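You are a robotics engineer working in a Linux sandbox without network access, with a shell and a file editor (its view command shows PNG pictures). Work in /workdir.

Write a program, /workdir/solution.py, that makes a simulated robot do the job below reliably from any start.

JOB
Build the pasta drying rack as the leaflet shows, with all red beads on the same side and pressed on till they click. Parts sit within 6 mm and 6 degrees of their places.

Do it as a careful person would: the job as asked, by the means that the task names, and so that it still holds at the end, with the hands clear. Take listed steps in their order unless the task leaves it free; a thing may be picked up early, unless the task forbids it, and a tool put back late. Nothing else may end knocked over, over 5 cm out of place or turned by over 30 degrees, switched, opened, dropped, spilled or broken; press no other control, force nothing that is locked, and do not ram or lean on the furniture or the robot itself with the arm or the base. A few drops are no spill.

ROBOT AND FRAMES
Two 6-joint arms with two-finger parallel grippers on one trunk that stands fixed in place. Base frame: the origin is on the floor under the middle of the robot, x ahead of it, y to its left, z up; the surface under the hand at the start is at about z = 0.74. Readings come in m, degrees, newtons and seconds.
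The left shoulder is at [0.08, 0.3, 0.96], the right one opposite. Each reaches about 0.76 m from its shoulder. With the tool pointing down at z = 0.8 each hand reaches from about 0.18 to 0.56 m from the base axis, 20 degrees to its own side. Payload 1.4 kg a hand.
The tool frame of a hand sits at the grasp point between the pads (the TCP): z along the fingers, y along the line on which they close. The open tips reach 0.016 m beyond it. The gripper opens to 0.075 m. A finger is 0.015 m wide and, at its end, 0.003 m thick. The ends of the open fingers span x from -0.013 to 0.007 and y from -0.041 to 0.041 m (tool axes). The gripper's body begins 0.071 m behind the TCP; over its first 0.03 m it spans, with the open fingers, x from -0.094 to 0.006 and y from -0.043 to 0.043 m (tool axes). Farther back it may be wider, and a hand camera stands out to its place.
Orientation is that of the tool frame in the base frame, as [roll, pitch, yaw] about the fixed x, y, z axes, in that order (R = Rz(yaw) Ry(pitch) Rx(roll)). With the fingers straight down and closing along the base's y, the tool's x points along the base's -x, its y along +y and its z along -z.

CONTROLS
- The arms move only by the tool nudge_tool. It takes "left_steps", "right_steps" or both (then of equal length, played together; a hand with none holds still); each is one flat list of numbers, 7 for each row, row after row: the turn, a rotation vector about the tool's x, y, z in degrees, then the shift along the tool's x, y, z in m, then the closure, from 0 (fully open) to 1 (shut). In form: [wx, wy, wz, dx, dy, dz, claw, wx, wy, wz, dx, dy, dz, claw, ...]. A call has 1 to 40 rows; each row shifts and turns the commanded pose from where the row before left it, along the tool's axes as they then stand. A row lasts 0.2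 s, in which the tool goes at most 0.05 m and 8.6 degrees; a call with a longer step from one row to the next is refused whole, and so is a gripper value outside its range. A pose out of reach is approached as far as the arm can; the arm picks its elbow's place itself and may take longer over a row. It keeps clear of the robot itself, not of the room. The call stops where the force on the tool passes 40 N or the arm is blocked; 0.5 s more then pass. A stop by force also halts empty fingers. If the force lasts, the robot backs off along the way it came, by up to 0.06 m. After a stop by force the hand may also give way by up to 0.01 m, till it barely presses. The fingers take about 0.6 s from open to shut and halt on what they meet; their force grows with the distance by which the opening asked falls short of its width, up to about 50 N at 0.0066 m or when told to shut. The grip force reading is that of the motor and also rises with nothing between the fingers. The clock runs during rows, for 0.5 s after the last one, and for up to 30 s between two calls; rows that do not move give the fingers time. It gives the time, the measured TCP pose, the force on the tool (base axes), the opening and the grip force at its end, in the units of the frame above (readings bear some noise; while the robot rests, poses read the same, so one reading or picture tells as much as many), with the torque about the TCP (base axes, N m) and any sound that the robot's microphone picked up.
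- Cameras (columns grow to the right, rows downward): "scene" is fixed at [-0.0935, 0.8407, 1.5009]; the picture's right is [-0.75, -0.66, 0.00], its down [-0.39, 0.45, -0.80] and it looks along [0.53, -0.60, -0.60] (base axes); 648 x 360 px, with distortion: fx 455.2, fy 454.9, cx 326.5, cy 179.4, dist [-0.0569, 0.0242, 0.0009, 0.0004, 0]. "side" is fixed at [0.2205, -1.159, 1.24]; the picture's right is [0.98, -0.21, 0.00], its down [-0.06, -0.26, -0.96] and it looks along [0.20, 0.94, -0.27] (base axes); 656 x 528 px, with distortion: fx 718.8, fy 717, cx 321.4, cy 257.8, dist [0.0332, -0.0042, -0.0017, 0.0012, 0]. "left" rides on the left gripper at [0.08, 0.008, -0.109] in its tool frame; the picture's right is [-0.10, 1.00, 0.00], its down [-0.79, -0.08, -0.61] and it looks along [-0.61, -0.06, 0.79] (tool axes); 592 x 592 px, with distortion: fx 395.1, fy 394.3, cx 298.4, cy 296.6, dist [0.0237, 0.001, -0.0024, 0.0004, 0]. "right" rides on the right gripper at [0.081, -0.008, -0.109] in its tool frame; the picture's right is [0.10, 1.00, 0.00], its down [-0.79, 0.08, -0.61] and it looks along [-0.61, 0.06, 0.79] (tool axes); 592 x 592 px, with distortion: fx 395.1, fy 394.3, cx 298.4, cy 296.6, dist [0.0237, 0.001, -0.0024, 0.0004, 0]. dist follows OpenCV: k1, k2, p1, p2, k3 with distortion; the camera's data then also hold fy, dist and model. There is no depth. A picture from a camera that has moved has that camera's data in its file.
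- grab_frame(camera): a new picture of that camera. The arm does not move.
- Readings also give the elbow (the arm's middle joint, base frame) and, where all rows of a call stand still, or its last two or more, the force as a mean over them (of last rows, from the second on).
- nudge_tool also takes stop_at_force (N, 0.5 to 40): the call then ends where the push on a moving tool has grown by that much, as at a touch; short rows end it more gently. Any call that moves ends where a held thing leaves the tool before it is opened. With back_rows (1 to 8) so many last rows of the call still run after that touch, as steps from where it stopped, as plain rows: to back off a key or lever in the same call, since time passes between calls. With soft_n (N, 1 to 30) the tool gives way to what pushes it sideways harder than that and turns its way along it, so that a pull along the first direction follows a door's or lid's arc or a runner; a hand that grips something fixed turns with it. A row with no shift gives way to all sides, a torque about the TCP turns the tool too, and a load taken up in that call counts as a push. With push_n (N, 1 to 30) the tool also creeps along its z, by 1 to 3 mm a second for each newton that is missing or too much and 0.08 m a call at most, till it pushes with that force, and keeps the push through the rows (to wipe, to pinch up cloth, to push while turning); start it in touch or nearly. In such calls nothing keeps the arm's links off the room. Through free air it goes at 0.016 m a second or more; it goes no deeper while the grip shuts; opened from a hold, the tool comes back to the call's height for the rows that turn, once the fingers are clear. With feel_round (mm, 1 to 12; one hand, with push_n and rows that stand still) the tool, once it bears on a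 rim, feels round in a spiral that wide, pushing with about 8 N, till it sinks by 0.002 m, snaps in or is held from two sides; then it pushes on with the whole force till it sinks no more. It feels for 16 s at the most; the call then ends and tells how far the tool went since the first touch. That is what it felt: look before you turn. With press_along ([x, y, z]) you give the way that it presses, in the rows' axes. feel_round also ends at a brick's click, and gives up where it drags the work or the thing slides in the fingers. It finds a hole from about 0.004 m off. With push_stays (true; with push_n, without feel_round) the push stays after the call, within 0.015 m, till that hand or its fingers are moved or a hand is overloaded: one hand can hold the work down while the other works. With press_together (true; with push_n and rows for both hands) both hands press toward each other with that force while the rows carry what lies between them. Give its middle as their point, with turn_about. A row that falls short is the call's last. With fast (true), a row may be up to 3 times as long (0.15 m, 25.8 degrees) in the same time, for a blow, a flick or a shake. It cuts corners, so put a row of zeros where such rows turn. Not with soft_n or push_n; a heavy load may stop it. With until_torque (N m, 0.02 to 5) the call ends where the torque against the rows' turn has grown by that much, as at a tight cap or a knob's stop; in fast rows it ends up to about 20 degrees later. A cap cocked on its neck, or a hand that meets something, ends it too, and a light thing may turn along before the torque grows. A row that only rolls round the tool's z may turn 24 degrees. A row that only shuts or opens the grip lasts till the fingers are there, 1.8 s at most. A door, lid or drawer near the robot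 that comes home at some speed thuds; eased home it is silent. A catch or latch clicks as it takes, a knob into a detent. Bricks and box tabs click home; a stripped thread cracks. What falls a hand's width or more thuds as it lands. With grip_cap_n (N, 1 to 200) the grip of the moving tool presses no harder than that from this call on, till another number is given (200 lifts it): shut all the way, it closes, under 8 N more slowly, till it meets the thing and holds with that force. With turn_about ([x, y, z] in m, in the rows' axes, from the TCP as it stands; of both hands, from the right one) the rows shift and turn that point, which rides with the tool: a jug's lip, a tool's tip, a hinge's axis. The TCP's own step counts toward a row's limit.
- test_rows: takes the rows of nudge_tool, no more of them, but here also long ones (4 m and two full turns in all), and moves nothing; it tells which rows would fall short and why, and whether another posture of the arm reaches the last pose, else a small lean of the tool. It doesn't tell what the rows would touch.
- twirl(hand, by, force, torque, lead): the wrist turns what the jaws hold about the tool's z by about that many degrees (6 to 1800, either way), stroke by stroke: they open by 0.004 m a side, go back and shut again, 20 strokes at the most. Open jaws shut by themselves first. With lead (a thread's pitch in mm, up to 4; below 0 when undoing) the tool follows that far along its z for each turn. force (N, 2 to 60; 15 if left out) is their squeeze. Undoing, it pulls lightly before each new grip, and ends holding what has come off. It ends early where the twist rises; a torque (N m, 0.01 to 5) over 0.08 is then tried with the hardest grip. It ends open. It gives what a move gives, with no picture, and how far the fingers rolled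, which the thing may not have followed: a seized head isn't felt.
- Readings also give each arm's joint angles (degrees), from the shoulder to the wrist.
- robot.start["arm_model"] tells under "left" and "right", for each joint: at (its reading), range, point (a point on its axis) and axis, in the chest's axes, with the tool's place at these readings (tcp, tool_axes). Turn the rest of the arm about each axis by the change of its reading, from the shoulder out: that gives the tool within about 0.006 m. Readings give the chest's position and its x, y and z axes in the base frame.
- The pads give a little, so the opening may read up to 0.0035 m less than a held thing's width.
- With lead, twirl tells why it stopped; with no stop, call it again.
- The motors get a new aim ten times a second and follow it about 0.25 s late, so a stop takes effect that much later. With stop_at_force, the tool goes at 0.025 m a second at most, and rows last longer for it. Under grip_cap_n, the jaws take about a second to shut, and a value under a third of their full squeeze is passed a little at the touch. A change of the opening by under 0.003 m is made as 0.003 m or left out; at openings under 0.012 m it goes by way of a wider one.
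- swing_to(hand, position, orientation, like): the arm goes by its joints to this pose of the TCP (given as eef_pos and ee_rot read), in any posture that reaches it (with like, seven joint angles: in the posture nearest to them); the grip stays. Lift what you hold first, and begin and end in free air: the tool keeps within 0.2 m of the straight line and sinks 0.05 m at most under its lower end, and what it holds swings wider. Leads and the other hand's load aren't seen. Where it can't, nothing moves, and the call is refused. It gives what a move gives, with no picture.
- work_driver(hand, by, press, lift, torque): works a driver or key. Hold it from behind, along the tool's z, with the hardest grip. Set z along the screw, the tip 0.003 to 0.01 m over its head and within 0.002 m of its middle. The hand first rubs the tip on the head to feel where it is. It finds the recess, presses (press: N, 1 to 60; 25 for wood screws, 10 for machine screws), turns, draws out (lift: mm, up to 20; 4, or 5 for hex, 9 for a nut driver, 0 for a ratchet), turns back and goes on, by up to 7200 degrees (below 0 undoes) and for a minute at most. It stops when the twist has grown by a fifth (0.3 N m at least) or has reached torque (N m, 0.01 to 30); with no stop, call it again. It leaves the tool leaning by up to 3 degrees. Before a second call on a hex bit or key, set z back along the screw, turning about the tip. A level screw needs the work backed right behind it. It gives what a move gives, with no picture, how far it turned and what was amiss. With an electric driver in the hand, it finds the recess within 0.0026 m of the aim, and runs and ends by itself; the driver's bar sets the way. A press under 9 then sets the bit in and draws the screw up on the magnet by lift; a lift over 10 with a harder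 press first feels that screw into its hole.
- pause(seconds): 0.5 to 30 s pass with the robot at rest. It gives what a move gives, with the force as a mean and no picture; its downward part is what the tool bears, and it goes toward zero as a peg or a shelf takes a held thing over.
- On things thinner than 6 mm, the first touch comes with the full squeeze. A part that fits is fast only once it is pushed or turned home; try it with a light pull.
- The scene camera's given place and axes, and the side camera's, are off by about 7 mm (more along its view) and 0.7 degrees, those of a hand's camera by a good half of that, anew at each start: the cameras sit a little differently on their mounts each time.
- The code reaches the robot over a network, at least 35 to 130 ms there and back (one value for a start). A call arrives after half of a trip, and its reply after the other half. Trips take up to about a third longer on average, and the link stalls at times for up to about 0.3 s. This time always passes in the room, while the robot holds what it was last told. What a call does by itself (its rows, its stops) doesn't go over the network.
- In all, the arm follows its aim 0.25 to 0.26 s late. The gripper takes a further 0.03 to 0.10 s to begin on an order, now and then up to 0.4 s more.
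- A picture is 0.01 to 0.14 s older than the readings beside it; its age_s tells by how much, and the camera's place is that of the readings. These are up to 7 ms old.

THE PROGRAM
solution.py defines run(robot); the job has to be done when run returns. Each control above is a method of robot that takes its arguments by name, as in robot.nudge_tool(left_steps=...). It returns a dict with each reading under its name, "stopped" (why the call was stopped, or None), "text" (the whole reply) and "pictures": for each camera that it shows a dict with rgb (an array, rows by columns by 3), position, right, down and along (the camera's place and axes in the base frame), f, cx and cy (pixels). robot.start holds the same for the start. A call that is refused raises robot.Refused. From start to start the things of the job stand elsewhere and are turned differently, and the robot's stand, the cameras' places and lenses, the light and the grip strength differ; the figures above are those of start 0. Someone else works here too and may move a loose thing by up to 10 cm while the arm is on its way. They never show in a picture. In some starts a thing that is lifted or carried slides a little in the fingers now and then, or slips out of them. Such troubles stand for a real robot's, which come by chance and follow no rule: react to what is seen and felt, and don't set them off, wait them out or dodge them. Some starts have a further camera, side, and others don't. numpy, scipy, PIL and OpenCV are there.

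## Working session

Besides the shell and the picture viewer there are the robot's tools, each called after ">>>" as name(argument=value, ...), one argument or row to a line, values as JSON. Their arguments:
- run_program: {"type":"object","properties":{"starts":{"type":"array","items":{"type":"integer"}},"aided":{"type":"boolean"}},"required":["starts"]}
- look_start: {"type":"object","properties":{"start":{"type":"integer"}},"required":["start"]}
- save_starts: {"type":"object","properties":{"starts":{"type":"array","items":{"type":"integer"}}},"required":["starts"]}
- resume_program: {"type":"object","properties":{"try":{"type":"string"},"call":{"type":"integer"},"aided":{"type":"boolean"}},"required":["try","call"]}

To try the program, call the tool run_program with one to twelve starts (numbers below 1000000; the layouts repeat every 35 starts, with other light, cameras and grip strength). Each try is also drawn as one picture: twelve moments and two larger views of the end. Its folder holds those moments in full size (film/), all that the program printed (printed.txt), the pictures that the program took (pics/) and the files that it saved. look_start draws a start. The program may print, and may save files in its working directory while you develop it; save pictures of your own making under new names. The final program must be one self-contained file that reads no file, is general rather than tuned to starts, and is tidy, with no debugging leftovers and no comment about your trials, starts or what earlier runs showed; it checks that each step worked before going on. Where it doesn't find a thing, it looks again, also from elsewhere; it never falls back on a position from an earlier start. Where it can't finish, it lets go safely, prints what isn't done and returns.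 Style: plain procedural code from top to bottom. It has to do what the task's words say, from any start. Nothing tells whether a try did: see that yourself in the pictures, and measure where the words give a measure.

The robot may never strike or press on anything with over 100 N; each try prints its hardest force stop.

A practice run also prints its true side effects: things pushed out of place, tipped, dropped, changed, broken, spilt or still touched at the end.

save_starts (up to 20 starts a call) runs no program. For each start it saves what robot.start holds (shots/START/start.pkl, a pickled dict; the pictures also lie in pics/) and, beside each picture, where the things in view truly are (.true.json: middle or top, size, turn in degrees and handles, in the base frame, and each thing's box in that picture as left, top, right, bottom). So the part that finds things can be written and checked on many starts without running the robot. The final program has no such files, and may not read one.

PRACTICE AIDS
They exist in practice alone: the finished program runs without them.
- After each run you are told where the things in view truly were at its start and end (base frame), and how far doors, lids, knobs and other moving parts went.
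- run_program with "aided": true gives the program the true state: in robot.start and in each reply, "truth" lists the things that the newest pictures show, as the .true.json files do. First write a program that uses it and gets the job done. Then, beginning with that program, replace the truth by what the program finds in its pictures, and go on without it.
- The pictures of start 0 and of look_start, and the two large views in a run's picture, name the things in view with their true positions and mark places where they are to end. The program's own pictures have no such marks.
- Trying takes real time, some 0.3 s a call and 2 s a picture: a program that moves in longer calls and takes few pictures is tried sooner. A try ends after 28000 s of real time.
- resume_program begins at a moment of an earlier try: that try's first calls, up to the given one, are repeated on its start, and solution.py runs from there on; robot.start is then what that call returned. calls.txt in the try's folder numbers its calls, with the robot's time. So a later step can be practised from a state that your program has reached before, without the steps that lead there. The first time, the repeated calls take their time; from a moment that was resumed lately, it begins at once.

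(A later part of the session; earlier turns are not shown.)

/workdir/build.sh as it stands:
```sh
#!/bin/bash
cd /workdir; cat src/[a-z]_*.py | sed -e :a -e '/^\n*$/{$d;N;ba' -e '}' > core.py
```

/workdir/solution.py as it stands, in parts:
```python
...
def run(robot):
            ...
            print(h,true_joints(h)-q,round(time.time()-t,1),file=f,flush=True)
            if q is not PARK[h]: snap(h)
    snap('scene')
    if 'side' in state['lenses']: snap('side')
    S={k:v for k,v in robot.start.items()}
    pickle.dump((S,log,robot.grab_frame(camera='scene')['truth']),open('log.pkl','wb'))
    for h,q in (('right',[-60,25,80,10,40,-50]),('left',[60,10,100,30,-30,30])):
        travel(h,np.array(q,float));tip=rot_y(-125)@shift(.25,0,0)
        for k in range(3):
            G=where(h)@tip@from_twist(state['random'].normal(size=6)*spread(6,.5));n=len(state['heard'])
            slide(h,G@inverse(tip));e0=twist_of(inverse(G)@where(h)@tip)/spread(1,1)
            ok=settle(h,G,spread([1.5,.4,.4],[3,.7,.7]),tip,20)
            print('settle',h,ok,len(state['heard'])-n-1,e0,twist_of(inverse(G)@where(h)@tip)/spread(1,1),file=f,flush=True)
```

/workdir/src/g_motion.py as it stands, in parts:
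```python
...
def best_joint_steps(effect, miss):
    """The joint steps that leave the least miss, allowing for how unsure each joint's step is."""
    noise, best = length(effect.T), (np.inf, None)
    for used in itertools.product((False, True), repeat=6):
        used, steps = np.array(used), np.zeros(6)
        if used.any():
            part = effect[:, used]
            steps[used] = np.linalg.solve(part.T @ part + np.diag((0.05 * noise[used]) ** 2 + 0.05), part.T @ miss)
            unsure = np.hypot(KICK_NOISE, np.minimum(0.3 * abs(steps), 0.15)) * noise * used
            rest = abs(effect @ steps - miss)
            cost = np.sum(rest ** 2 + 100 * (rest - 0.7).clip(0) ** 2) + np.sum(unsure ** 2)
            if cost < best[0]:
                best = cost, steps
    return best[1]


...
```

```bash
cd /workdir; for d in $(ls -d runs/* | tail -2); do echo $d; cat $d/out.txt; done
```

```text
runs/016_start10
right [ 0.16 -0.05 -0.15  0.06 -0.13  0.08] 2.9
right [-0.55 -0.07 -0.25  0.37  0.68  0.06] 3.2
right [-0.16 -0.3   0.18 -0.05 -0.2  -0.1 ] 5.6
right [-0.02  0.35  0.02 -0.27  0.49  0.87] 5.6
right [ 0.44  0.01  0.3   0.12 -0.23 -0.02] 1.3
right [-0.   -0.3   0.07 -0.11  0.24 -0.27] 2.5
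right [-0.02  0.51 -0.44  0.45 -0.03 -0.29] 2.4
right [ 0.16 -0.25 -0.18  0.07 -0.1   0.3 ] 4.6
left [-0.39  0.31 -0.45  0.72  0.7   0.35] 6.2
left [ 0.39  0.07 -0.33  0.39 -0.19 -0.04] 3.4
left [ 0.06 -0.06  0.14 -0.01 -0.59  0.2 ] 2.7
left [ 0.14  0.28 -0.31  0.34  0.37 -0.02] 2.9
left [ 0.12  0.04 -0.16  0.18  0.45  0.15] 4.8
left [ 0.28  0.24 -0.34  0.28 -0.4  -0.16] 2.5
left [-0.32  0.11 -0.19  0.06  0.12  1.56] 2.8
settle right False 20 [-4.47 -1.04 -5.84  0.14  0.46  0.02] [-2.28 -0.09 -0.19  0.16 -0.35  0.26]
settle right True 3 [-3.55 -0.81 -7.59  0.51  0.71 -0.28] [-0.56 -0.05 -0.26  0.94 -0.42 -0.2 ]
settle right True 3 [ 0.22  3.8  -3.32  0.24  0.22  0.37] [ 1.08 -0.14 -0.32 -0.22 -0.05  0.  ]
settle right True 3 [-0.27  2.13 -2.16  0.07  0.26  0.11] [ 0.33 -0.24 -0.01  0.52  0.07 -0.37]
settle right True 3 [-0.89  3.1  -4.74  0.46  0.5   0.02] [ 0.79  0.21 -0.39 -0.52 -0.01  0.07]
settle right False 20 [-3.39 -5.55 -0.97 -0.29  0.22 -0.48] [-3.11 -0.23  0.46 -2.91  0.14  1.37]
settle left False 20 [-2.54  4.75 -1.79 -0.19  0.23  0.4 ] [-2.57  0.18  0.69  0.38  0.07 -0.5 ]
settle left True 2 [ 0.12 -0.04 -1.38  0.22  0.12  0.1 ] [ 0.25  0.09  0.33  0.46 -0.06  0.06]
settle left True 1 [ 0.71 -2.64 -1.92 -0.19  0.2  -0.21] [ 1.11 -0.38  0.21 -0.75 -0.06  0.37]
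settle left True 1 [ 0.51 -1.25 -0.5   0.19  0.03  0.02] [ 0.26 -0.36 -0.17 -0.33  0.03  0.38]
settle left True 3 [ 1.36 -1.5   0.82  0.28 -0.04 -0.11] [ 1.28  0.12 -0.18  0.65  0.08 -0.01]
settle left False 20 [ 1.26 -0.28 -1.97 -0.26  0.17 -0.07] [ 1.94  0.09  0.48  0.58 -0.06 -0.37]
runs/016_start7
right [ 0.26  0.1  -0.29  0.27 -0.04  0.3 ] 1.6
right [-0.65  0.18 -0.15 -0.22  0.59 -0.03] 1.7
right [-0.   -0.31  0.41  0.11 -0.12 -0.31] 2.9
right [-0.08  0.07  0.11 -0.29  0.51  0.28] 3.4
right [ 0.44 -0.15  0.24 -0.13 -0.11 -0.57] 1.2
right [ 0.14 -0.04 -0.22  0.4   0.03 -0.08] 2.0
right [ 0.15  0.27 -0.2  -0.2  -0.34 -0.06] 2.2
right [-0.2  -0.19  0.12 -0.05  0.21  0.05] 4.6
left [-0.44 -0.14  0.13  0.22  0.5   0.24] 2.2
left [ 0.57  0.5  -0.41  0.18 -0.25 -0.15] 2.9
left [ 0.24  0.18 -0.08  0.08 -0.3  -0.1 ] 2.9
left [ 0.17  0.21 -0.33  0.45  0.09  0.25] 2.7
left [0.15 0.02 0.12 0.03 0.02 0.09] 4.3
left [ 0.27 -0.3   0.2  -0.01 -0.2  -0.37] 2.3
left [-0.67 -0.18  0.05  0.02  1.43  0.06] 2.9
settle right True 4 [-2.66 -1.23 -6.65  0.14  0.37 -0.07] [ 0.27  0.23 -0.19 -0.25 -0.69  0.43]
settle right False 20 [-0.16  2.54 -4.35  0.32  0.29  0.29] [ 1.67  0.15 -0.23  0.27 -0.34  0.02]
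settle right False 20 [ 1.23  2.48 -3.4   0.2   0.13  0.18] [ 2.76  0.02  0.21 -0.22 -0.39  0.04]
settle right True 5 [ 0.31  4.   -1.97  0.4   0.15  0.06] [ 0.92  0.26  0.15 -0.16  0.01 -0.22]
settle right True 4 [-0.18  1.69  0.36 -0.12  0.05  0.24] [-0.42 -0.01  0.22  0.2   0.18 -0.12]
settle right True 3 [-2.94 -0.41 -4.64 -0.06  0.31 -0.15] [-0.96  0.06 -0.38 -0.92 -0.37  0.34]
settle left True 2 [ 0.65 -1.19  0.71  0.18 -0.07 -0.15] [0.41 0.03 0.08 0.1  0.02 0.07]
settle left True 1 [-1.58  4.83 -1.54  0.2   0.3   0.28] [-0.67  0.32 -0.27  0.39  0.05 -0.55]
settle left False 20 [ 2.25 -1.81  0.62  0.12 -0.06 -0.13] [ 2.08  0.24  0.08  1.09  0.09 -0.2 ]
settle left True 3 [-0.49  4.17 -1.23 -0.14  0.04  0.41] [-0.17  0.16  0.01  0.87 -0.13 -0.58]
settle left True 12 [ 1.13 -3.58 -0.32 -0.19 -0.06 -0.08] [ 0.91 -0.37  0.1  -0.83 -0.02  0.67]
settle left False 20 [ 0.67 -3.1  -4.42 -0.09  0.46 -0.17] [ 2.26  0.1   0.19  0.25 -0.04  0.12]
```

```bash
cd /workdir; python - <<'EOF'
p='src/g_motion.py';s=open(p).read()
s=s.replace("""            cost = np.sum((effect @ steps - miss) ** 2) + np.sum(unsure ** 2)
""","""            rest = abs(effect @ steps - miss)
            cost = np.sum(rest ** 2 + 100 * (rest - 0.7).clip(0) ** 2) + np.sum(unsure ** 2)
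""").replace("np.diag((0.2 * noise[used]) ** 2), part.T @ miss)","np.diag((0.05 * noise[used]) ** 2 + 0.05), part.T @ miss)")
open(p,'w').write(s)
s=open('solution.py').read().replace("for k in range(6):\n            G","for k in range(3):\n            G");open('solution.py','w').write(s)
EOF
./build.sh
```

```text
(no output)
```

>>> run_program(
  starts=[0,1,4,13,15,19,27,30,44,53],
  aided=true,
)

```text
start 0: the program ran to its end; ended at 147 s after 64 calls; force stops 0; side effects: none; picture: runs/017_start0/film.png
truly, at the start (base frame, m): pasta rack foot middle [0.599, 0.105, 0.766], turned -130.0 degrees; flour tray middle [0.583, 0.586, 0.749], turned 146.0 degrees; rack upright middle [0.574, 0.376, 0.867], turned -98.0 degrees; rack upright middle [0.565, 0.313, 0.867], turned -98.0 degrees; drying rod middle [0.467, -0.11, 0.763], turned -99.0 degrees; drying rod middle [0.461, -0.15, 0.763], turned -99.0 degrees; drying rod middle [0.455, -0.189, 0.763], turned -99.0 degrees; drying rod middle [0.449, -0.229, 0.763], turned -99.0 degrees; drying rod middle [0.443, -0.268, 0.763], turned -99.0 degrees; drying rod middle [0.437, -0.308, 0.763], turned -99.0 degrees; end bead middle [0.408, 0.251, 0.757], turned 174.0 degrees; end bead middle [0.402, 0.197, 0.757], turned 174.0 degrees; end bead middle [0.396, 0.143, 0.757], turned 174.0 degrees; end bead middle [0.391, 0.09, 0.757], turned 174.0 degrees; end bead middle [0.385, 0.036, 0.757], turned 174.0 degrees; end bead middle [0.381, -0.018, 0.757], turned -6.0 degrees
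truly, at the end (base frame, m): pasta rack foot middle [0.599, 0.105, 0.766], turned -130.0 degrees; flour tray middle [0.583, 0.586, 0.749], turned 146.0 degrees; rack upright middle [0.574, 0.376, 0.867], turned -98.0 degrees; rack upright middle [0.565, 0.313, 0.867], turned -98.0 degrees; drying rod middle [0.467, -0.11, 0.763], turned -99.0 degrees; drying rod middle [0.461, -0.15, 0.763], turned -99.0 degrees; drying rod middle [0.455, -0.189, 0.763], turned -99.0 degrees; drying rod middle [0.449, -0.229, 0.763], turned -99.0 degrees; drying rod middle [0.443, -0.268, 0.763], turned -99.0 degrees; drying rod middle [0.437, -0.308, 0.763], turned -99.0 degrees; end bead middle [0.408, 0.251, 0.757], turned 174.0 degrees; end bead middle [0.402, 0.197, 0.757], turned 174.0 degrees; end bead middle [0.396, 0.143, 0.757], turned 174.0 degrees; end bead middle [0.391, 0.09, 0.757], turned 174.0 degrees; end bead middle [0.385, 0.036, 0.757], turned 174.0 degrees; end bead middle [0.381, -0.018, 0.757], turned -6.0 degrees

start 1: the program ran to its end; ended at 162 s after 75 calls; force stops 0; side effects: none; picture: runs/017_start1/film.png
truly, at the start (base frame, m): pasta rack foot middle [0.58, -0.013, 0.766], turned 87.0 degrees; flour tray middle [0.499, 0.494, 0.749], turned -41.0 degrees; rack upright middle [0.514, 0.3, 0.867], turned -103.0 degrees; rack upright middle [0.5, 0.238, 0.867], turned -103.0 degrees; drying rod middle [0.549, -0.216, 0.763], turned -102.0 degrees; drying rod middle [0.54, -0.255, 0.763], turned -102.0 degrees; drying rod middle [0.532, -0.294, 0.763], turned -102.0 degrees; drying rod middle [0.523, -0.333, 0.763], turned -102.0 degrees; drying rod middle [0.515, -0.372, 0.763], turned -102.0 degrees; drying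 rod middle [0.507, -0.411, 0.763], turned -102.0 degrees; end bead middle [0.403, 0.133, 0.757], turned 171.0 degrees; end bead middle [0.395, 0.08, 0.757], turned 171.0 degrees; end bead middle [0.386, 0.026, 0.757], turned 171.0 degrees; end bead middle [0.378, -0.027, 0.757], turned 171.0 degrees; end bead middle [0.37, -0.08, 0.757], turned 171.0 degrees; end bead middle [0.363, -0.134, 0.757], turned -8.0 degrees
truly, at the end (base frame, m): pasta rack foot middle [0.58, -0.013, 0.766], turned 87.0 degrees; flour tray middle [0.499, 0.494, 0.749], turned -41.0 degrees; rack upright middle [0.514, 0.3, 0.867], turned -103.0 degrees; rack upright middle [0.5, 0.238, 0.867], turned -103.0 degrees; drying rod middle [0.549, -0.216, 0.763], turned -102.0 degrees; drying rod middle [0.54, -0.255, 0.763], turned -102.0 degrees; drying rod middle [0.532, -0.294, 0.763], turned -102.0 degrees; drying rod middle [0.523, -0.333, 0.763], turned -102.0 degrees; drying rod middle [0.515, -0.372, 0.763], turned -102.0 degrees; drying rod middle [0.507, -0.411, 0.763], turned -102.0 degrees; end bead middle [0.403, 0.133, 0.757], turned 171.0 degrees; end bead middle [0.395, 0.08, 0.757], turned 171.0 degrees; end bead middle [0.386, 0.026, 0.757], turned 171.0 degrees; end bead middle [0.378, -0.027, 0.757], turned 171.0 degrees; end bead middle [0.37, -0.08, 0.757], turned 171.0 degrees; end bead middle [0.363, -0.134, 0.757], turned -8.0 degrees

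start 4: the program ran to its end; ended at 158 s after 70 calls; force stops 0; side effects: none; picture: runs/017_start4/film.png
truly, at the start (base frame, m): pasta rack foot middle [0.517, 0.115, 0.766], turned -109.0 degrees; flour tray middle [0.442, 0.553, 0.749], turned 145.0 degrees; rack upright middle [0.478, 0.393, 0.867], turned -89.0 degrees; rack upright middle [0.48, 0.329, 0.867], turned -89.0 degrees; drying rod middle [0.528, -0.139, 0.763], turned -92.0 degrees; drying rod middle [0.527, -0.179, 0.763], turned -92.0 degrees; drying rod middle [0.525, -0.219, 0.763], turned -92.0 degrees; drying rod middle [0.524, -0.259, 0.763], turned -92.0 degrees; drying rod middle [0.522, -0.299, 0.763], turned -92.0 degrees; drying rod middle [0.52, -0.339, 0.763], turned -92.0 degrees; end bead middle [0.33, 0.241, 0.757], turned 176.0 degrees; end bead middle [0.327, 0.187, 0.757], turned 176.0 degrees; end bead middle [0.323, 0.133, 0.757], turned 176.0 degrees; end bead middle [0.319, 0.079, 0.757], turned 176.0 degrees; end bead middle [0.316, 0.026, 0.757], turned 176.0 degrees; end bead middle [0.314, -0.028, 0.757], turned -3.0 degrees
truly, at the end (base frame, m): pasta rack foot middle [0.517, 0.115, 0.766], turned -109.0 degrees; flour tray middle [0.442, 0.553, 0.749], turned 145.0 degrees; rack upright middle [0.478, 0.393, 0.867], turned -89.0 degrees; rack upright middle [0.48, 0.329, 0.867], turned -89.0 degrees; drying rod middle [0.528, -0.139, 0.763], turned -92.0 degrees; drying rod middle [0.527, -0.179, 0.763], turned -92.0 degrees; drying rod middle [0.525, -0.219, 0.763], turned -92.0 degrees; drying rod middle [0.524, -0.259, 0.763], turned -92.0 degrees; drying rod middle [0.522, -0.299, 0.763], turned -92.0 degrees; drying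 rod middle [0.52, -0.339, 0.763], turned -92.0 degrees; end bead middle [0.33, 0.241, 0.757], turned 176.0 degrees; end bead middle [0.327, 0.187, 0.757], turned 176.0 degrees; end bead middle [0.323, 0.133, 0.757], turned 176.0 degrees; end bead middle [0.319, 0.079, 0.757], turned 176.0 degrees; end bead middle [0.316, 0.026, 0.757], turned 176.0 degrees; end bead middle [0.314, -0.028, 0.757], turned -3.0 degrees

start 13: the program ran to its end; ended at 152 s after 71 calls; force stops 0; side effects: none; picture: runs/017_start13/film.png
truly, at the start (base frame, m): pasta rack foot middle [0.606, 0.101, 0.766], turned -179.0 degrees; flour tray middle [0.636, 0.557, 0.749], turned 2.0 degrees; rack upright middle [0.566, 0.39, 0.867], turned -65.0 degrees; rack upright middle [0.592, 0.332, 0.867], turned -65.0 degrees; drying rod middle [0.539, -0.144, 0.763], turned -92.0 degrees; drying rod middle [0.538, -0.184, 0.763], turned -92.0 degrees; drying rod middle [0.536, -0.224, 0.763], turned -92.0 degrees; drying rod middle [0.535, -0.264, 0.763], turned -92.0 degrees; drying rod middle [0.534, -0.303, 0.763], turned -92.0 degrees; drying rod middle [0.532, -0.343, 0.763], turned -92.0 degrees; end bead middle [0.392, 0.337, 0.757], turned -178.0 degrees; end bead middle [0.394, 0.283, 0.757], turned -178.0 degrees; end bead middle [0.396, 0.229, 0.757], turned -178.0 degrees; end bead middle [0.399, 0.175, 0.757], turned -178.0 degrees; end bead middle [0.401, 0.121, 0.757], turned -178.0 degrees; end bead middle [0.404, 0.067, 0.757], turned 3.0 degrees
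truly, at the end (base frame, m): pasta rack foot middle [0.606, 0.101, 0.766], turned -179.0 degrees; flour tray middle [0.636, 0.557, 0.749], turned 2.0 degrees; rack upright middle [0.566, 0.39, 0.867], turned -65.0 degrees; rack upright middle [0.592, 0.332, 0.867], turned -65.0 degrees; drying rod middle [0.539, -0.144, 0.763], turned -92.0 degrees; drying rod middle [0.538, -0.184, 0.763], turned -92.0 degrees; drying rod middle [0.536, -0.224, 0.763], turned -92.0 degrees; drying rod middle [0.535, -0.264, 0.763], turned -92.0 degrees; drying rod middle [0.534, -0.303, 0.763], turned -92.0 degrees; drying rod middle [0.532, -0.343, 0.763], turned -92.0 degrees; end bead middle [0.392, 0.337, 0.757], turned -178.0 degrees; end bead middle [0.394, 0.283, 0.757], turned -178.0 degrees; end bead middle [0.396, 0.229, 0.757], turned -178.0 degrees; end bead middle [0.399, 0.175, 0.757], turned -178.0 degrees; end bead middle [0.401, 0.121, 0.757], turned -178.0 degrees; end bead middle [0.404, 0.067, 0.757], turned 3.0 degrees

start 15: the program ran to its end; ended at 154 s after 67 calls; force stops 0; side effects: none; picture: runs/017_start15/film.png
truly, at the start (base frame, m): pasta rack foot middle [0.494, -0.05, 0.766], turned -83.0 degrees; flour tray middle [0.538, 0.432, 0.749], turned 18.0 degrees; rack upright middle [0.529, 0.257, 0.867], turned -109.0 degrees; rack upright middle [0.519, 0.192, 0.868], turned -109.0 degrees; drying rod middle [0.526, -0.295, 0.763], turned -115.0 degrees; drying rod middle [0.509, -0.331, 0.763], turned -115.0 degrees; drying rod middle [0.493, -0.367, 0.763], turned -115.0 degrees; drying rod middle [0.476, -0.403, 0.763], turned -115.0 degrees; drying rod middle [0.459, -0.44, 0.763], turned -115.0 degrees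; drying rod middle [0.442, -0.476, 0.763], turned -115.0 degrees; end bead middle [0.357, 0.082, 0.757], turned 171.0 degrees; end bead middle [0.35, 0.029, 0.757], turned 171.0 degrees; end bead middle [0.342, -0.025, 0.757], turned 171.0 degrees; end bead middle [0.335, -0.078, 0.757], turned 171.0 degrees; end bead middle [0.327, -0.132, 0.757], turned 171.0 degrees; end bead middle [0.321, -0.185, 0.757], turned -8.0 degrees
truly, at the end (base frame, m): pasta rack foot middle [0.494, -0.05, 0.766], turned -83.0 degrees; flour tray middle [0.538, 0.432, 0.749], turned 18.0 degrees; rack upright middle [0.529, 0.257, 0.867], turned -109.0 degrees; rack upright middle [0.519, 0.192, 0.868], turned -109.0 degrees; drying rod middle [0.526, -0.295, 0.763], turned -115.0 degrees; drying rod middle [0.509, -0.331, 0.763], turned -115.0 degrees; drying rod middle [0.493, -0.367, 0.763], turned -115.0 degrees; drying rod middle [0.476, -0.403, 0.763], turned -115.0 degrees; drying rod middle [0.459, -0.44, 0.763], turned -115.0 degrees; drying rod middle [0.442, -0.476, 0.763], turned -115.0 degrees; end bead middle [0.357, 0.082, 0.757], turned 171.0 degrees; end bead middle [0.35, 0.029, 0.757], turned 171.0 degrees; end bead middle [0.342, -0.025, 0.757], turned 171.0 degrees; end bead middle [0.335, -0.078, 0.757], turned 171.0 degrees; end bead middle [0.327, -0.132, 0.757], turned 171.0 degrees; end bead middle [0.321, -0.185, 0.757], turned -8.0 degrees

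start 19: the program ran to its end; ended at 148 s after 68 calls; force stops 0; side effects: none; picture: runs/017_start19/film.png
truly, at the start (base frame, m): pasta rack foot middle [0.587, -0.001, 0.766], turned 173.0 degrees; flour tray middle [0.521, 0.509, 0.749], turned 87.0 degrees; rack upright middle [0.573, 0.36, 0.867], turned -89.0 degrees; rack upright middle [0.574, 0.296, 0.867], turned -89.0 degrees; drying rod middle [0.573, -0.199, 0.763], turned -79.0 degrees; drying rod middle [0.58, -0.239, 0.763], turned -79.0 degrees; drying rod middle [0.587, -0.278, 0.763], turned -79.0 degrees; drying rod middle [0.595, -0.317, 0.763], turned -79.0 degrees; drying rod middle [0.602, -0.357, 0.763], turned -79.0 degrees; drying rod middle [0.61, -0.396, 0.763], turned -79.0 degrees; end bead middle [0.37, 0.202, 0.757], turned 176.0 degrees; end bead middle [0.367, 0.148, 0.757], turned 176.0 degrees; end bead middle [0.364, 0.094, 0.757], turned 176.0 degrees; end bead middle [0.361, 0.041, 0.757], turned 176.0 degrees; end bead middle [0.358, -0.013, 0.757], turned 176.0 degrees; end bead middle [0.357, -0.067, 0.757], turned -3.0 degrees
truly, at the end (base frame, m): pasta rack foot middle [0.587, -0.001, 0.766], turned 173.0 degrees; flour tray middle [0.521, 0.509, 0.749], turned 87.0 degrees; rack upright middle [0.573, 0.36, 0.867], turned -89.0 degrees; rack upright middle [0.574, 0.296, 0.867], turned -89.0 degrees; drying rod middle [0.573, -0.199, 0.763], turned -79.0 degrees; drying rod middle [0.58, -0.239, 0.763], turned -79.0 degrees; drying rod middle [0.587, -0.278, 0.763], turned -79.0 degrees; drying rod middle [0.595, -0.317, 0.763], turned -79.0 degrees; drying rod middle [0.602, -0.357, 0.763], turned -79.0 degrees; drying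 rod middle [0.61, -0.396, 0.763], turned -79.0 degrees; end bead middle [0.37, 0.202, 0.757], turned 176.0 degrees; end bead middle [0.367, 0.148, 0.757], turned 176.0 degrees; end bead middle [0.364, 0.094, 0.757], turned 176.0 degrees; end bead middle [0.361, 0.041, 0.757], turned 176.0 degrees; end bead middle [0.358, -0.013, 0.757], turned 176.0 degrees; end bead middle [0.357, -0.067, 0.757], turned -3.0 degrees

start 27: the program ran to its end; ended at 157 s after 75 calls; force stops 0; side effects: none; picture: runs/017_start27/film.png
truly, at the start (base frame, m): pasta rack foot middle [0.581, 0.089, 0.766], turned 180.0 degrees; flour tray middle [0.429, 0.532, 0.749], turned -81.0 degrees; rack upright middle [0.589, 0.31, 0.867], turned -77.0 degrees; rack upright middle [0.604, 0.248, 0.867], turned -77.0 degrees; drying rod middle [0.495, -0.116, 0.763], turned -78.0 degrees; drying rod middle [0.504, -0.155, 0.763], turned -78.0 degrees; drying rod middle [0.512, -0.194, 0.763], turned -78.0 degrees; drying rod middle [0.521, -0.233, 0.763], turned -78.0 degrees; drying rod middle [0.529, -0.272, 0.763], turned -78.0 degrees; drying rod middle [0.538, -0.311, 0.763], turned -78.0 degrees; end bead middle [0.411, 0.366, 0.757], turned 178.0 degrees; end bead middle [0.41, 0.312, 0.757], turned 178.0 degrees; end bead middle [0.409, 0.258, 0.757], turned 178.0 degrees; end bead middle [0.407, 0.204, 0.757], turned 178.0 degrees; end bead middle [0.406, 0.15, 0.757], turned 178.0 degrees; end bead middle [0.406, 0.096, 0.757], turned -1.0 degrees
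truly, at the end (base frame, m): pasta rack foot middle [0.581, 0.089, 0.766], turned 180.0 degrees; flour tray middle [0.429, 0.532, 0.749], turned -81.0 degrees; rack upright middle [0.589, 0.31, 0.867], turned -77.0 degrees; rack upright middle [0.604, 0.248, 0.867], turned -77.0 degrees; drying rod middle [0.495, -0.116, 0.763], turned -78.0 degrees; drying rod middle [0.504, -0.155, 0.763], turned -78.0 degrees; drying rod middle [0.512, -0.194, 0.763], turned -78.0 degrees; drying rod middle [0.521, -0.233, 0.763], turned -78.0 degrees; drying rod middle [0.529, -0.272, 0.763], turned -78.0 degrees; drying rod middle [0.538, -0.311, 0.763], turned -78.0 degrees; end bead middle [0.411, 0.366, 0.757], turned 178.0 degrees; end bead middle [0.41, 0.312, 0.757], turned 178.0 degrees; end bead middle [0.409, 0.258, 0.757], turned 178.0 degrees; end bead middle [0.407, 0.204, 0.757], turned 178.0 degrees; end bead middle [0.406, 0.15, 0.757], turned 178.0 degrees; end bead middle [0.406, 0.096, 0.757], turned -1.0 degrees

start 30: the program ran to its end; ended at 152 s after 70 calls; force stops 0; side effects: none; picture: runs/017_start30/film.png
truly, at the start (base frame, m): pasta rack foot middle [0.502, -0.191, 0.766], turned -41.0 degrees; flour tray middle [0.767, 0.169, 0.749], turned 41.0 degrees; rack upright middle [0.584, 0.053, 0.867], turned -123.0 degrees; rack upright middle [0.549, 0.0, 0.867], turned -123.0 degrees; drying rod middle [0.334, -0.395, 0.763], turned -136.0 degrees; drying rod middle [0.305, -0.423, 0.763], turned -136.0 degrees; drying rod middle [0.276, -0.45, 0.763], turned -136.0 degrees; drying rod middle [0.247, -0.478, 0.763], turned -136.0 degrees; drying rod middle [0.218, -0.505, 0.763], turned -136.0 degrees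; drying rod middle [0.189, -0.533, 0.763], turned -136.0 degrees; end bead middle [0.398, -0.018, 0.757], turned 137.0 degrees; end bead middle [0.361, -0.057, 0.757], turned 137.0 degrees; end bead middle [0.324, -0.097, 0.757], turned 137.0 degrees; end bead middle [0.287, -0.136, 0.757], turned 137.0 degrees; end bead middle [0.251, -0.176, 0.757], turned 137.0 degrees; end bead middle [0.215, -0.216, 0.757], turned -42.0 degrees
truly, at the end (base frame, m): pasta rack foot middle [0.502, -0.191, 0.766], turned -41.0 degrees; flour tray middle [0.767, 0.169, 0.749], turned 41.0 degrees; rack upright middle [0.584, 0.053, 0.867], turned -123.0 degrees; rack upright middle [0.549, 0.0, 0.867], turned -123.0 degrees; drying rod middle [0.334, -0.395, 0.763], turned -136.0 degrees; drying rod middle [0.305, -0.423, 0.763], turned -136.0 degrees; drying rod middle [0.276, -0.45, 0.763], turned -136.0 degrees; drying rod middle [0.247, -0.478, 0.763], turned -136.0 degrees; drying rod middle [0.218, -0.505, 0.763], turned -136.0 degrees; drying rod middle [0.189, -0.533, 0.763], turned -136.0 degrees; end bead middle [0.398, -0.018, 0.757], turned 137.0 degrees; end bead middle [0.361, -0.057, 0.757], turned 137.0 degrees; end bead middle [0.324, -0.097, 0.757], turned 137.0 degrees; end bead middle [0.287, -0.136, 0.757], turned 137.0 degrees; end bead middle [0.251, -0.176, 0.757], turned 137.0 degrees; end bead middle [0.215, -0.216, 0.757], turned -42.0 degrees

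start 44: the program ran to its end; ended at 164 s after 77 calls; force stops 0; side effects: none; picture: runs/017_start44/film.png
truly, at the start (base frame, m): pasta rack foot middle [0.506, 0.1, 0.766], turned -106.0 degrees; flour tray middle [0.482, 0.593, 0.749], turned 41.0 degrees; rack upright middle [0.457, 0.375, 0.867], turned -68.0 degrees; rack upright middle [0.481, 0.316, 0.867], turned -68.0 degrees; drying rod middle [0.354, -0.095, 0.763], turned -88.0 degrees; drying rod middle [0.355, -0.135, 0.763], turned -88.0 degrees; drying rod middle [0.356, -0.175, 0.763], turned -88.0 degrees; drying rod middle [0.358, -0.215, 0.763], turned -88.0 degrees; drying rod middle [0.359, -0.255, 0.763], turned -88.0 degrees; drying rod middle [0.36, -0.295, 0.763], turned -88.0 degrees; end bead middle [0.261, 0.277, 0.757], turned -178.0 degrees; end bead middle [0.263, 0.223, 0.757], turned -178.0 degrees; end bead middle [0.265, 0.169, 0.757], turned -178.0 degrees; end bead middle [0.268, 0.115, 0.757], turned -178.0 degrees; end bead middle [0.27, 0.061, 0.757], turned -178.0 degrees; end bead middle [0.274, 0.007, 0.757], turned 3.0 degrees
truly, at the end (base frame, m): pasta rack foot middle [0.506, 0.1, 0.766], turned -106.0 degrees; flour tray middle [0.482, 0.593, 0.749], turned 41.0 degrees; rack upright middle [0.457, 0.375, 0.867], turned -68.0 degrees; rack upright middle [0.481, 0.316, 0.867], turned -68.0 degrees; drying rod middle [0.354, -0.095, 0.763], turned -88.0 degrees; drying rod middle [0.355, -0.135, 0.763], turned -88.0 degrees; drying rod middle [0.356, -0.175, 0.763], turned -88.0 degrees; drying rod middle [0.358, -0.215, 0.763], turned -88.0 degrees; drying rod middle [0.359, -0.255, 0.763], turned -88.0 degrees; drying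 rod middle [0.36, -0.295, 0.763], turned -88.0 degrees; end bead middle [0.261, 0.277, 0.757], turned -178.0 degrees; end bead middle [0.263, 0.223, 0.757], turned -178.0 degrees; end bead middle [0.265, 0.169, 0.757], turned -178.0 degrees; end bead middle [0.268, 0.115, 0.757], turned -178.0 degrees; end bead middle [0.27, 0.061, 0.757], turned -178.0 degrees; end bead middle [0.274, 0.007, 0.757], turned 3.0 degrees

start 53: the program ran to its end; ended at 156 s after 70 calls; force stops 0; side effects: none; picture: runs/017_start53/film.png
truly, at the start (base frame, m): pasta rack foot middle [0.514, 0.09, 0.766], turned -97.0 degrees; flour tray middle [0.604, 0.57, 0.749], turned -166.0 degrees; rack upright middle [0.505, 0.406, 0.867], turned -105.0 degrees; rack upright middle [0.488, 0.344, 0.867], turned -106.0 degrees; drying rod middle [0.518, -0.137, 0.763], turned -107.0 degrees; drying rod middle [0.506, -0.175, 0.763], turned -107.0 degrees; drying rod middle [0.494, -0.214, 0.763], turned -107.0 degrees; drying rod middle [0.482, -0.252, 0.763], turned -107.0 degrees; drying rod middle [0.471, -0.29, 0.763], turned -107.0 degrees; drying rod middle [0.459, -0.328, 0.763], turned -107.0 degrees; end bead middle [0.343, 0.246, 0.757], turned 173.0 degrees; end bead middle [0.337, 0.192, 0.757], turned 173.0 degrees; end bead middle [0.33, 0.139, 0.757], turned 173.0 degrees; end bead middle [0.323, 0.085, 0.757], turned 173.0 degrees; end bead middle [0.317, 0.031, 0.757], turned 173.0 degrees; end bead middle [0.311, -0.022, 0.757], turned -7.0 degrees
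truly, at the end (base frame, m): pasta rack foot middle [0.514, 0.09, 0.766], turned -97.0 degrees; flour tray middle [0.604, 0.57, 0.749], turned -166.0 degrees; rack upright middle [0.505, 0.406, 0.867], turned -105.0 degrees; rack upright middle [0.488, 0.344, 0.867], turned -106.0 degrees; drying rod middle [0.518, -0.137, 0.763], turned -107.0 degrees; drying rod middle [0.506, -0.175, 0.763], turned -107.0 degrees; drying rod middle [0.494, -0.214, 0.763], turned -107.0 degrees; drying rod middle [0.482, -0.252, 0.763], turned -107.0 degrees; drying rod middle [0.471, -0.29, 0.763], turned -107.0 degrees; drying rod middle [0.459, -0.328, 0.763], turned -107.0 degrees; end bead middle [0.343, 0.246, 0.757], turned 173.0 degrees; end bead middle [0.337, 0.192, 0.757], turned 173.0 degrees; end bead middle [0.33, 0.139, 0.757], turned 173.0 degrees; end bead middle [0.323, 0.085, 0.757], turned 173.0 degrees; end bead middle [0.317, 0.031, 0.757], turned 173.0 degrees; end bead middle [0.311, -0.022, 0.757], turned -7.0 degrees
```

```bash
cd /workdir; grep -h settle runs/017*/out.txt | awk '{printf "%s:%s ", substr($3,1,1), $4}'; echo; grep -v -E "^(settle|left|right)" runs/017*/out.txt
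```

```text
T:7 T:2 T:3 T:2 T:1 T:3 T:5 T:4 T:6 T:6 T:6 T:2 T:3 T:8 T:8 T:2 T:2 T:2 T:2 T:6 T:2 T:6 T:2 T:3 T:6 T:2 T:6 T:2 T:4 T:2 T:8 T:3 T:3 T:3 T:8 T:4 T:3 T:5 T:7 T:6 T:2 T:1 T:7 T:4 T:4 T:3 T:5 T:1 T:5 T:9 T:4 T:1 T:8 T:2 T:1 T:9 T:5 T:2 T:2 T:5 
```

```bash
cd /workdir && ls && ls src && cat build.sh && cat src/a_geometry.py src/b_arms.py
```

```text
__pycache__
build.sh
bundle.py
cal1.py
cal2.py
coll.py
core.py
dev.py
devtools.py
kin.py
kin0.py
mont.py
pics
plot.py
refit.py
runs
shots
solution.py
src
start0
survey.py
t.py
t2.py
tmp
vis0.py
zoom.py
a_geometry.py
b_arms.py
c_belief.py
d_shapes.py
e_room.py
f_vision.py
g_motion.py
h_travel.py
#!/bin/bash
cd /workdir; cat src/[a-z]_*.py | sed -e :a -e '/^\n*$/{$d;N;ba' -e '}' > core.py
"""Builds the pasta drying rack: foot, uprights, tray, rods, beads.

A Kalman filter holds the poses of all things together with the errors of the arms and cameras.
It is fed by fitting the edges of the things' shapes to pictures. Lengths are in m, joint angles in
degrees, poses are 4 x 4 matrices, and twists are (shift, turn in rad).
"""
import itertools
import math

import cv2
import numpy as np
from scipy.spatial import ConvexHull
from scipy.spatial.transform import Rotation

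MM = 0.001
DEG = math.pi / 180
TABLE = 0.74
HANDS = ('left', 'right')
OTHER = {'left': 'right', 'right': 'left'}

state = {}      # robot, last reply, covariance, random numbers
arms = {}       # per hand: readings, command, estimated errors
frames = {}     # per thing and camera: parent, pose in the parent, place in the covariance, shape


class Failed(Exception):
    """A step did not work."""


# ---------------------------------------------------------------- geometry

def shift(x, y, z):
    return np.array([[1, 0, 0, x], [0, 1, 0, y], [0, 0, 1, z], [0, 0, 0, 1.0]])


def rot_x(angle):
    c, s = math.cos(angle * DEG), math.sin(angle * DEG)
    return np.array([[1, 0, 0, 0], [0, c, -s, 0], [0, s, c, 0], [0, 0, 0, 1]])


def rot_y(angle):
    c, s = math.cos(angle * DEG), math.sin(angle * DEG)
    return np.array([[c, 0, s, 0], [0, 1, 0, 0], [-s, 0, c, 0], [0, 0, 0, 1]])


def rot_z(angle):
    c, s = math.cos(angle * DEG), math.sin(angle * DEG)
    return np.array([[c, -s, 0, 0], [s, c, 0, 0], [0, 0, 1, 0], [0, 0, 0, 1]])


def pose(rotation, position):
    out = np.eye(4)
    out[:3, :3], out[:3, 3] = rotation, position
    return out


def inverse(T):
    return pose(T[:3, :3].T, -T[:3, :3].T @ T[:3, 3])


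def apply(T, points):
    return np.asarray(points) @ T[:3, :3].T + T[:3, 3]


def length(v):
    return np.linalg.norm(v, axis=-1)


def unit(v):
    return np.asarray(v) / (length(v)[..., None] + 1e-12)


def from_twist(twist):
    return pose(cv2.Rodrigues(np.array(twist[3:], float))[0], twist[:3])


def twist_of(T):
    return np.r_[T[:3, 3], Rotation.from_matrix(T[:3, :3]).as_rotvec()]


def adjoint(T):
    """Turns a twist in the frame T into one in the frame that T is given in."""
    x, y, z = T[:3, 3]
    out = np.zeros((6, 6))
    out[:3, :3] = out[3:, 3:] = T[:3, :3]
    out[:3, 3:] = np.array([[0, -z, y], [z, 0, -x], [-y, x, 0]]) @ T[:3, :3]
    return out


def spread(mm, degrees):
    """Six tolerances or deviations, from one or three in mm and one or three in degrees."""
    return np.r_[np.ones(3) * mm * MM, np.ones(3) * degrees * DEG]


def heading(T):
    return math.atan2(T[1, 0], T[0, 0]) / DEG


def on_table(x, y, yaw, height=0.0):
    return shift(x, y, TABLE + height) @ rot_z(yaw)


DOWN = rot_y(180)


# ---------------------------------------------------------------- the arms' kinematics

SHOULDER = {'left': shift(0.06, 0.3, 0.96), 'right': shift(0.06, -0.3, 0.96)}
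FLANGE = shift(0.1663, 0, -0.044) @ rot_y(90)
LIMITS = np.array([[-148, -88, 2, -88, -88, -118], [148, 118, 175, 88, 88, 118]])
MASSES = ((1, 1.47, (0, 0, 0.132)), (2, 0.98, (0.122, 0, 0.03)), (3, 0.87, (0.066, 0, 0)), (5, 0.7, (0.075, 0, 0)))
STIFFNESS = np.array([80, 80, 80, 10, 10, 10]) * DEG        # N m per degree
BACKLASH = np.array([0.17, 0, 0, 0, 0.07, 0.07])


def links(hand, q):
    """Frames of the joints (base, shoulder, elbow, wrist pitch, wrist yaw, roll) and of the tool."""
    out = [SHOULDER[hand] @ rot_z(q[0])]
    out.append(out[-1] @ shift(0.02, 0, 0) @ rot_y(q[1]))
    out.append(out[-1] @ shift(0, 0, 0.264) @ rot_y(q[2] - 90))
    out.append(out[-1] @ shift(0.245, 0, 0.06) @ rot_y(q[3]))
    out.append(out[-1] @ shift(0.074, 0, 0) @ rot_z(q[4]))
    out.append(out[-1] @ rot_x(q[5]))
    out.append(out[-1] @ FLANGE)
    return np.array(out)


def tool_at(hand, q):
    return links(hand, q)[6]


def screws(chain):
    """The twist of each joint, as columns."""
    axes = chain[np.arange(6), :3, [2, 1, 1, 1, 2, 0]]
    return np.vstack([np.cross(chain[:6, :3, 3], axes).T, axes.T])


def joints_for(hand, T):
    """Joint angles for a tool pose, and how far they are from any limit (degrees, or mm of reach)."""
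    last = inverse(SHOULDER[hand]) @ T @ inverse(FLANGE)
    base = math.atan2(last[1, 3], last[0, 3]) / DEG
    last = rot_z(-base) @ last
    yaw = math.asin(np.clip(last[1, 0], -1, 1)) / DEG
    pitch = math.atan2(-last[2, 0], last[0, 0])
    roll = math.atan2(-last[1, 2], last[1, 1]) / DEG
    x, z = last[0, 3] - 0.02 - 0.074 * math.cos(pitch), last[2, 3] + 0.074 * math.sin(pitch)
    upper, fore = 0.264, math.hypot(0.245, 0.06)
    bend = math.acos(np.clip((x * x + z * z - upper ** 2 - fore ** 2) / (2 * upper * fore), -1, 1))
    shoulder = (math.atan2(x, z) - math.atan2(fore * math.sin(bend), upper + fore * math.cos(bend))) / DEG
    elbow = (bend + math.atan2(0.06, 0.245)) / DEG
    q = np.array([base, shoulder, elbow, (pitch / DEG - shoulder - elbow + 270) % 360 - 180, yaw, roll])
    return q, min((q - LIMITS[0]).min(), (LIMITS[1] - q).min(), (upper + fore - math.hypot(x, z)) / MM)


def read_pose(reply, hand):
    return pose(Rotation.from_euler('xyz', reply[hand + '_ee_rot'], degrees=True).as_matrix(), reply[hand + '_eef_pos'])


def read_joints(reply, hand):
    """Joint angles, made finer than they are read by also using the tool's and the elbow's places."""
    a, side = reply[hand + '_joint angles'], 1 if hand == 'right' else -1
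    q = np.array([side * a[0], a[1], a[3], a[4], side * (90 - a[5]), side * a[6]])
    chain = links(hand, q)
    twists, scale = screws(chain), spread(0.1, 0.04)
    tool = adjoint(inverse(chain[6])) @ twists / scale[:, None]
    elbow = (adjoint(shift(*-chain[2, :3, 3])) @ twists)[:3] * [1, 1, 0, 0, 0, 0] / scale[0]
    misses = np.r_[twist_of(inverse(chain[6]) @ read_pose(reply, hand)) / scale,
                   (reply[hand + '_elbow'] - chain[2, :3, 3]) / scale[0], np.zeros(6)]
    return q + np.linalg.lstsq(np.vstack([tool, elbow, np.eye(6) / scale[3]]), misses, rcond=None)[0] / DEG


def torques(hand, q):
    """Joint torques from the arm's own weight, and from the load on the tool."""
    chain = links(hand, q)
    twists, own = screws(chain), np.zeros(6)
    for joint, mass, middle in MASSES:
        x, y, _ = apply(chain[joint], middle)
        own[:joint + 1] += twists[:, :joint + 1].T @ [0, 0, -1, -y, x, 0] * mass * 9.81
    point, force = arms[hand]['load']
    return own, twists.T @ np.r_[force, np.cross(apply(chain[6], point), force)]


def error_terms(hand, q):
    """How the joints' true angles depend on the arm's errors: offsets, passing errors, flex."""
    torque = sum(torques(hand, q))
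    return np.c_[np.eye(6), np.eye(6), torque * [1, 1, 1, 0, 0, 0], torque * [0, 0, 0, 1, 1, 1]]


def joint_errors(hand, q):
    return error_terms(hand, q) @ arms[hand]['errors'] + arms[hand]['slack']


def true_joints(hand):
    return arms[hand]['q'] + joint_errors(hand, arms[hand]['q'])
```

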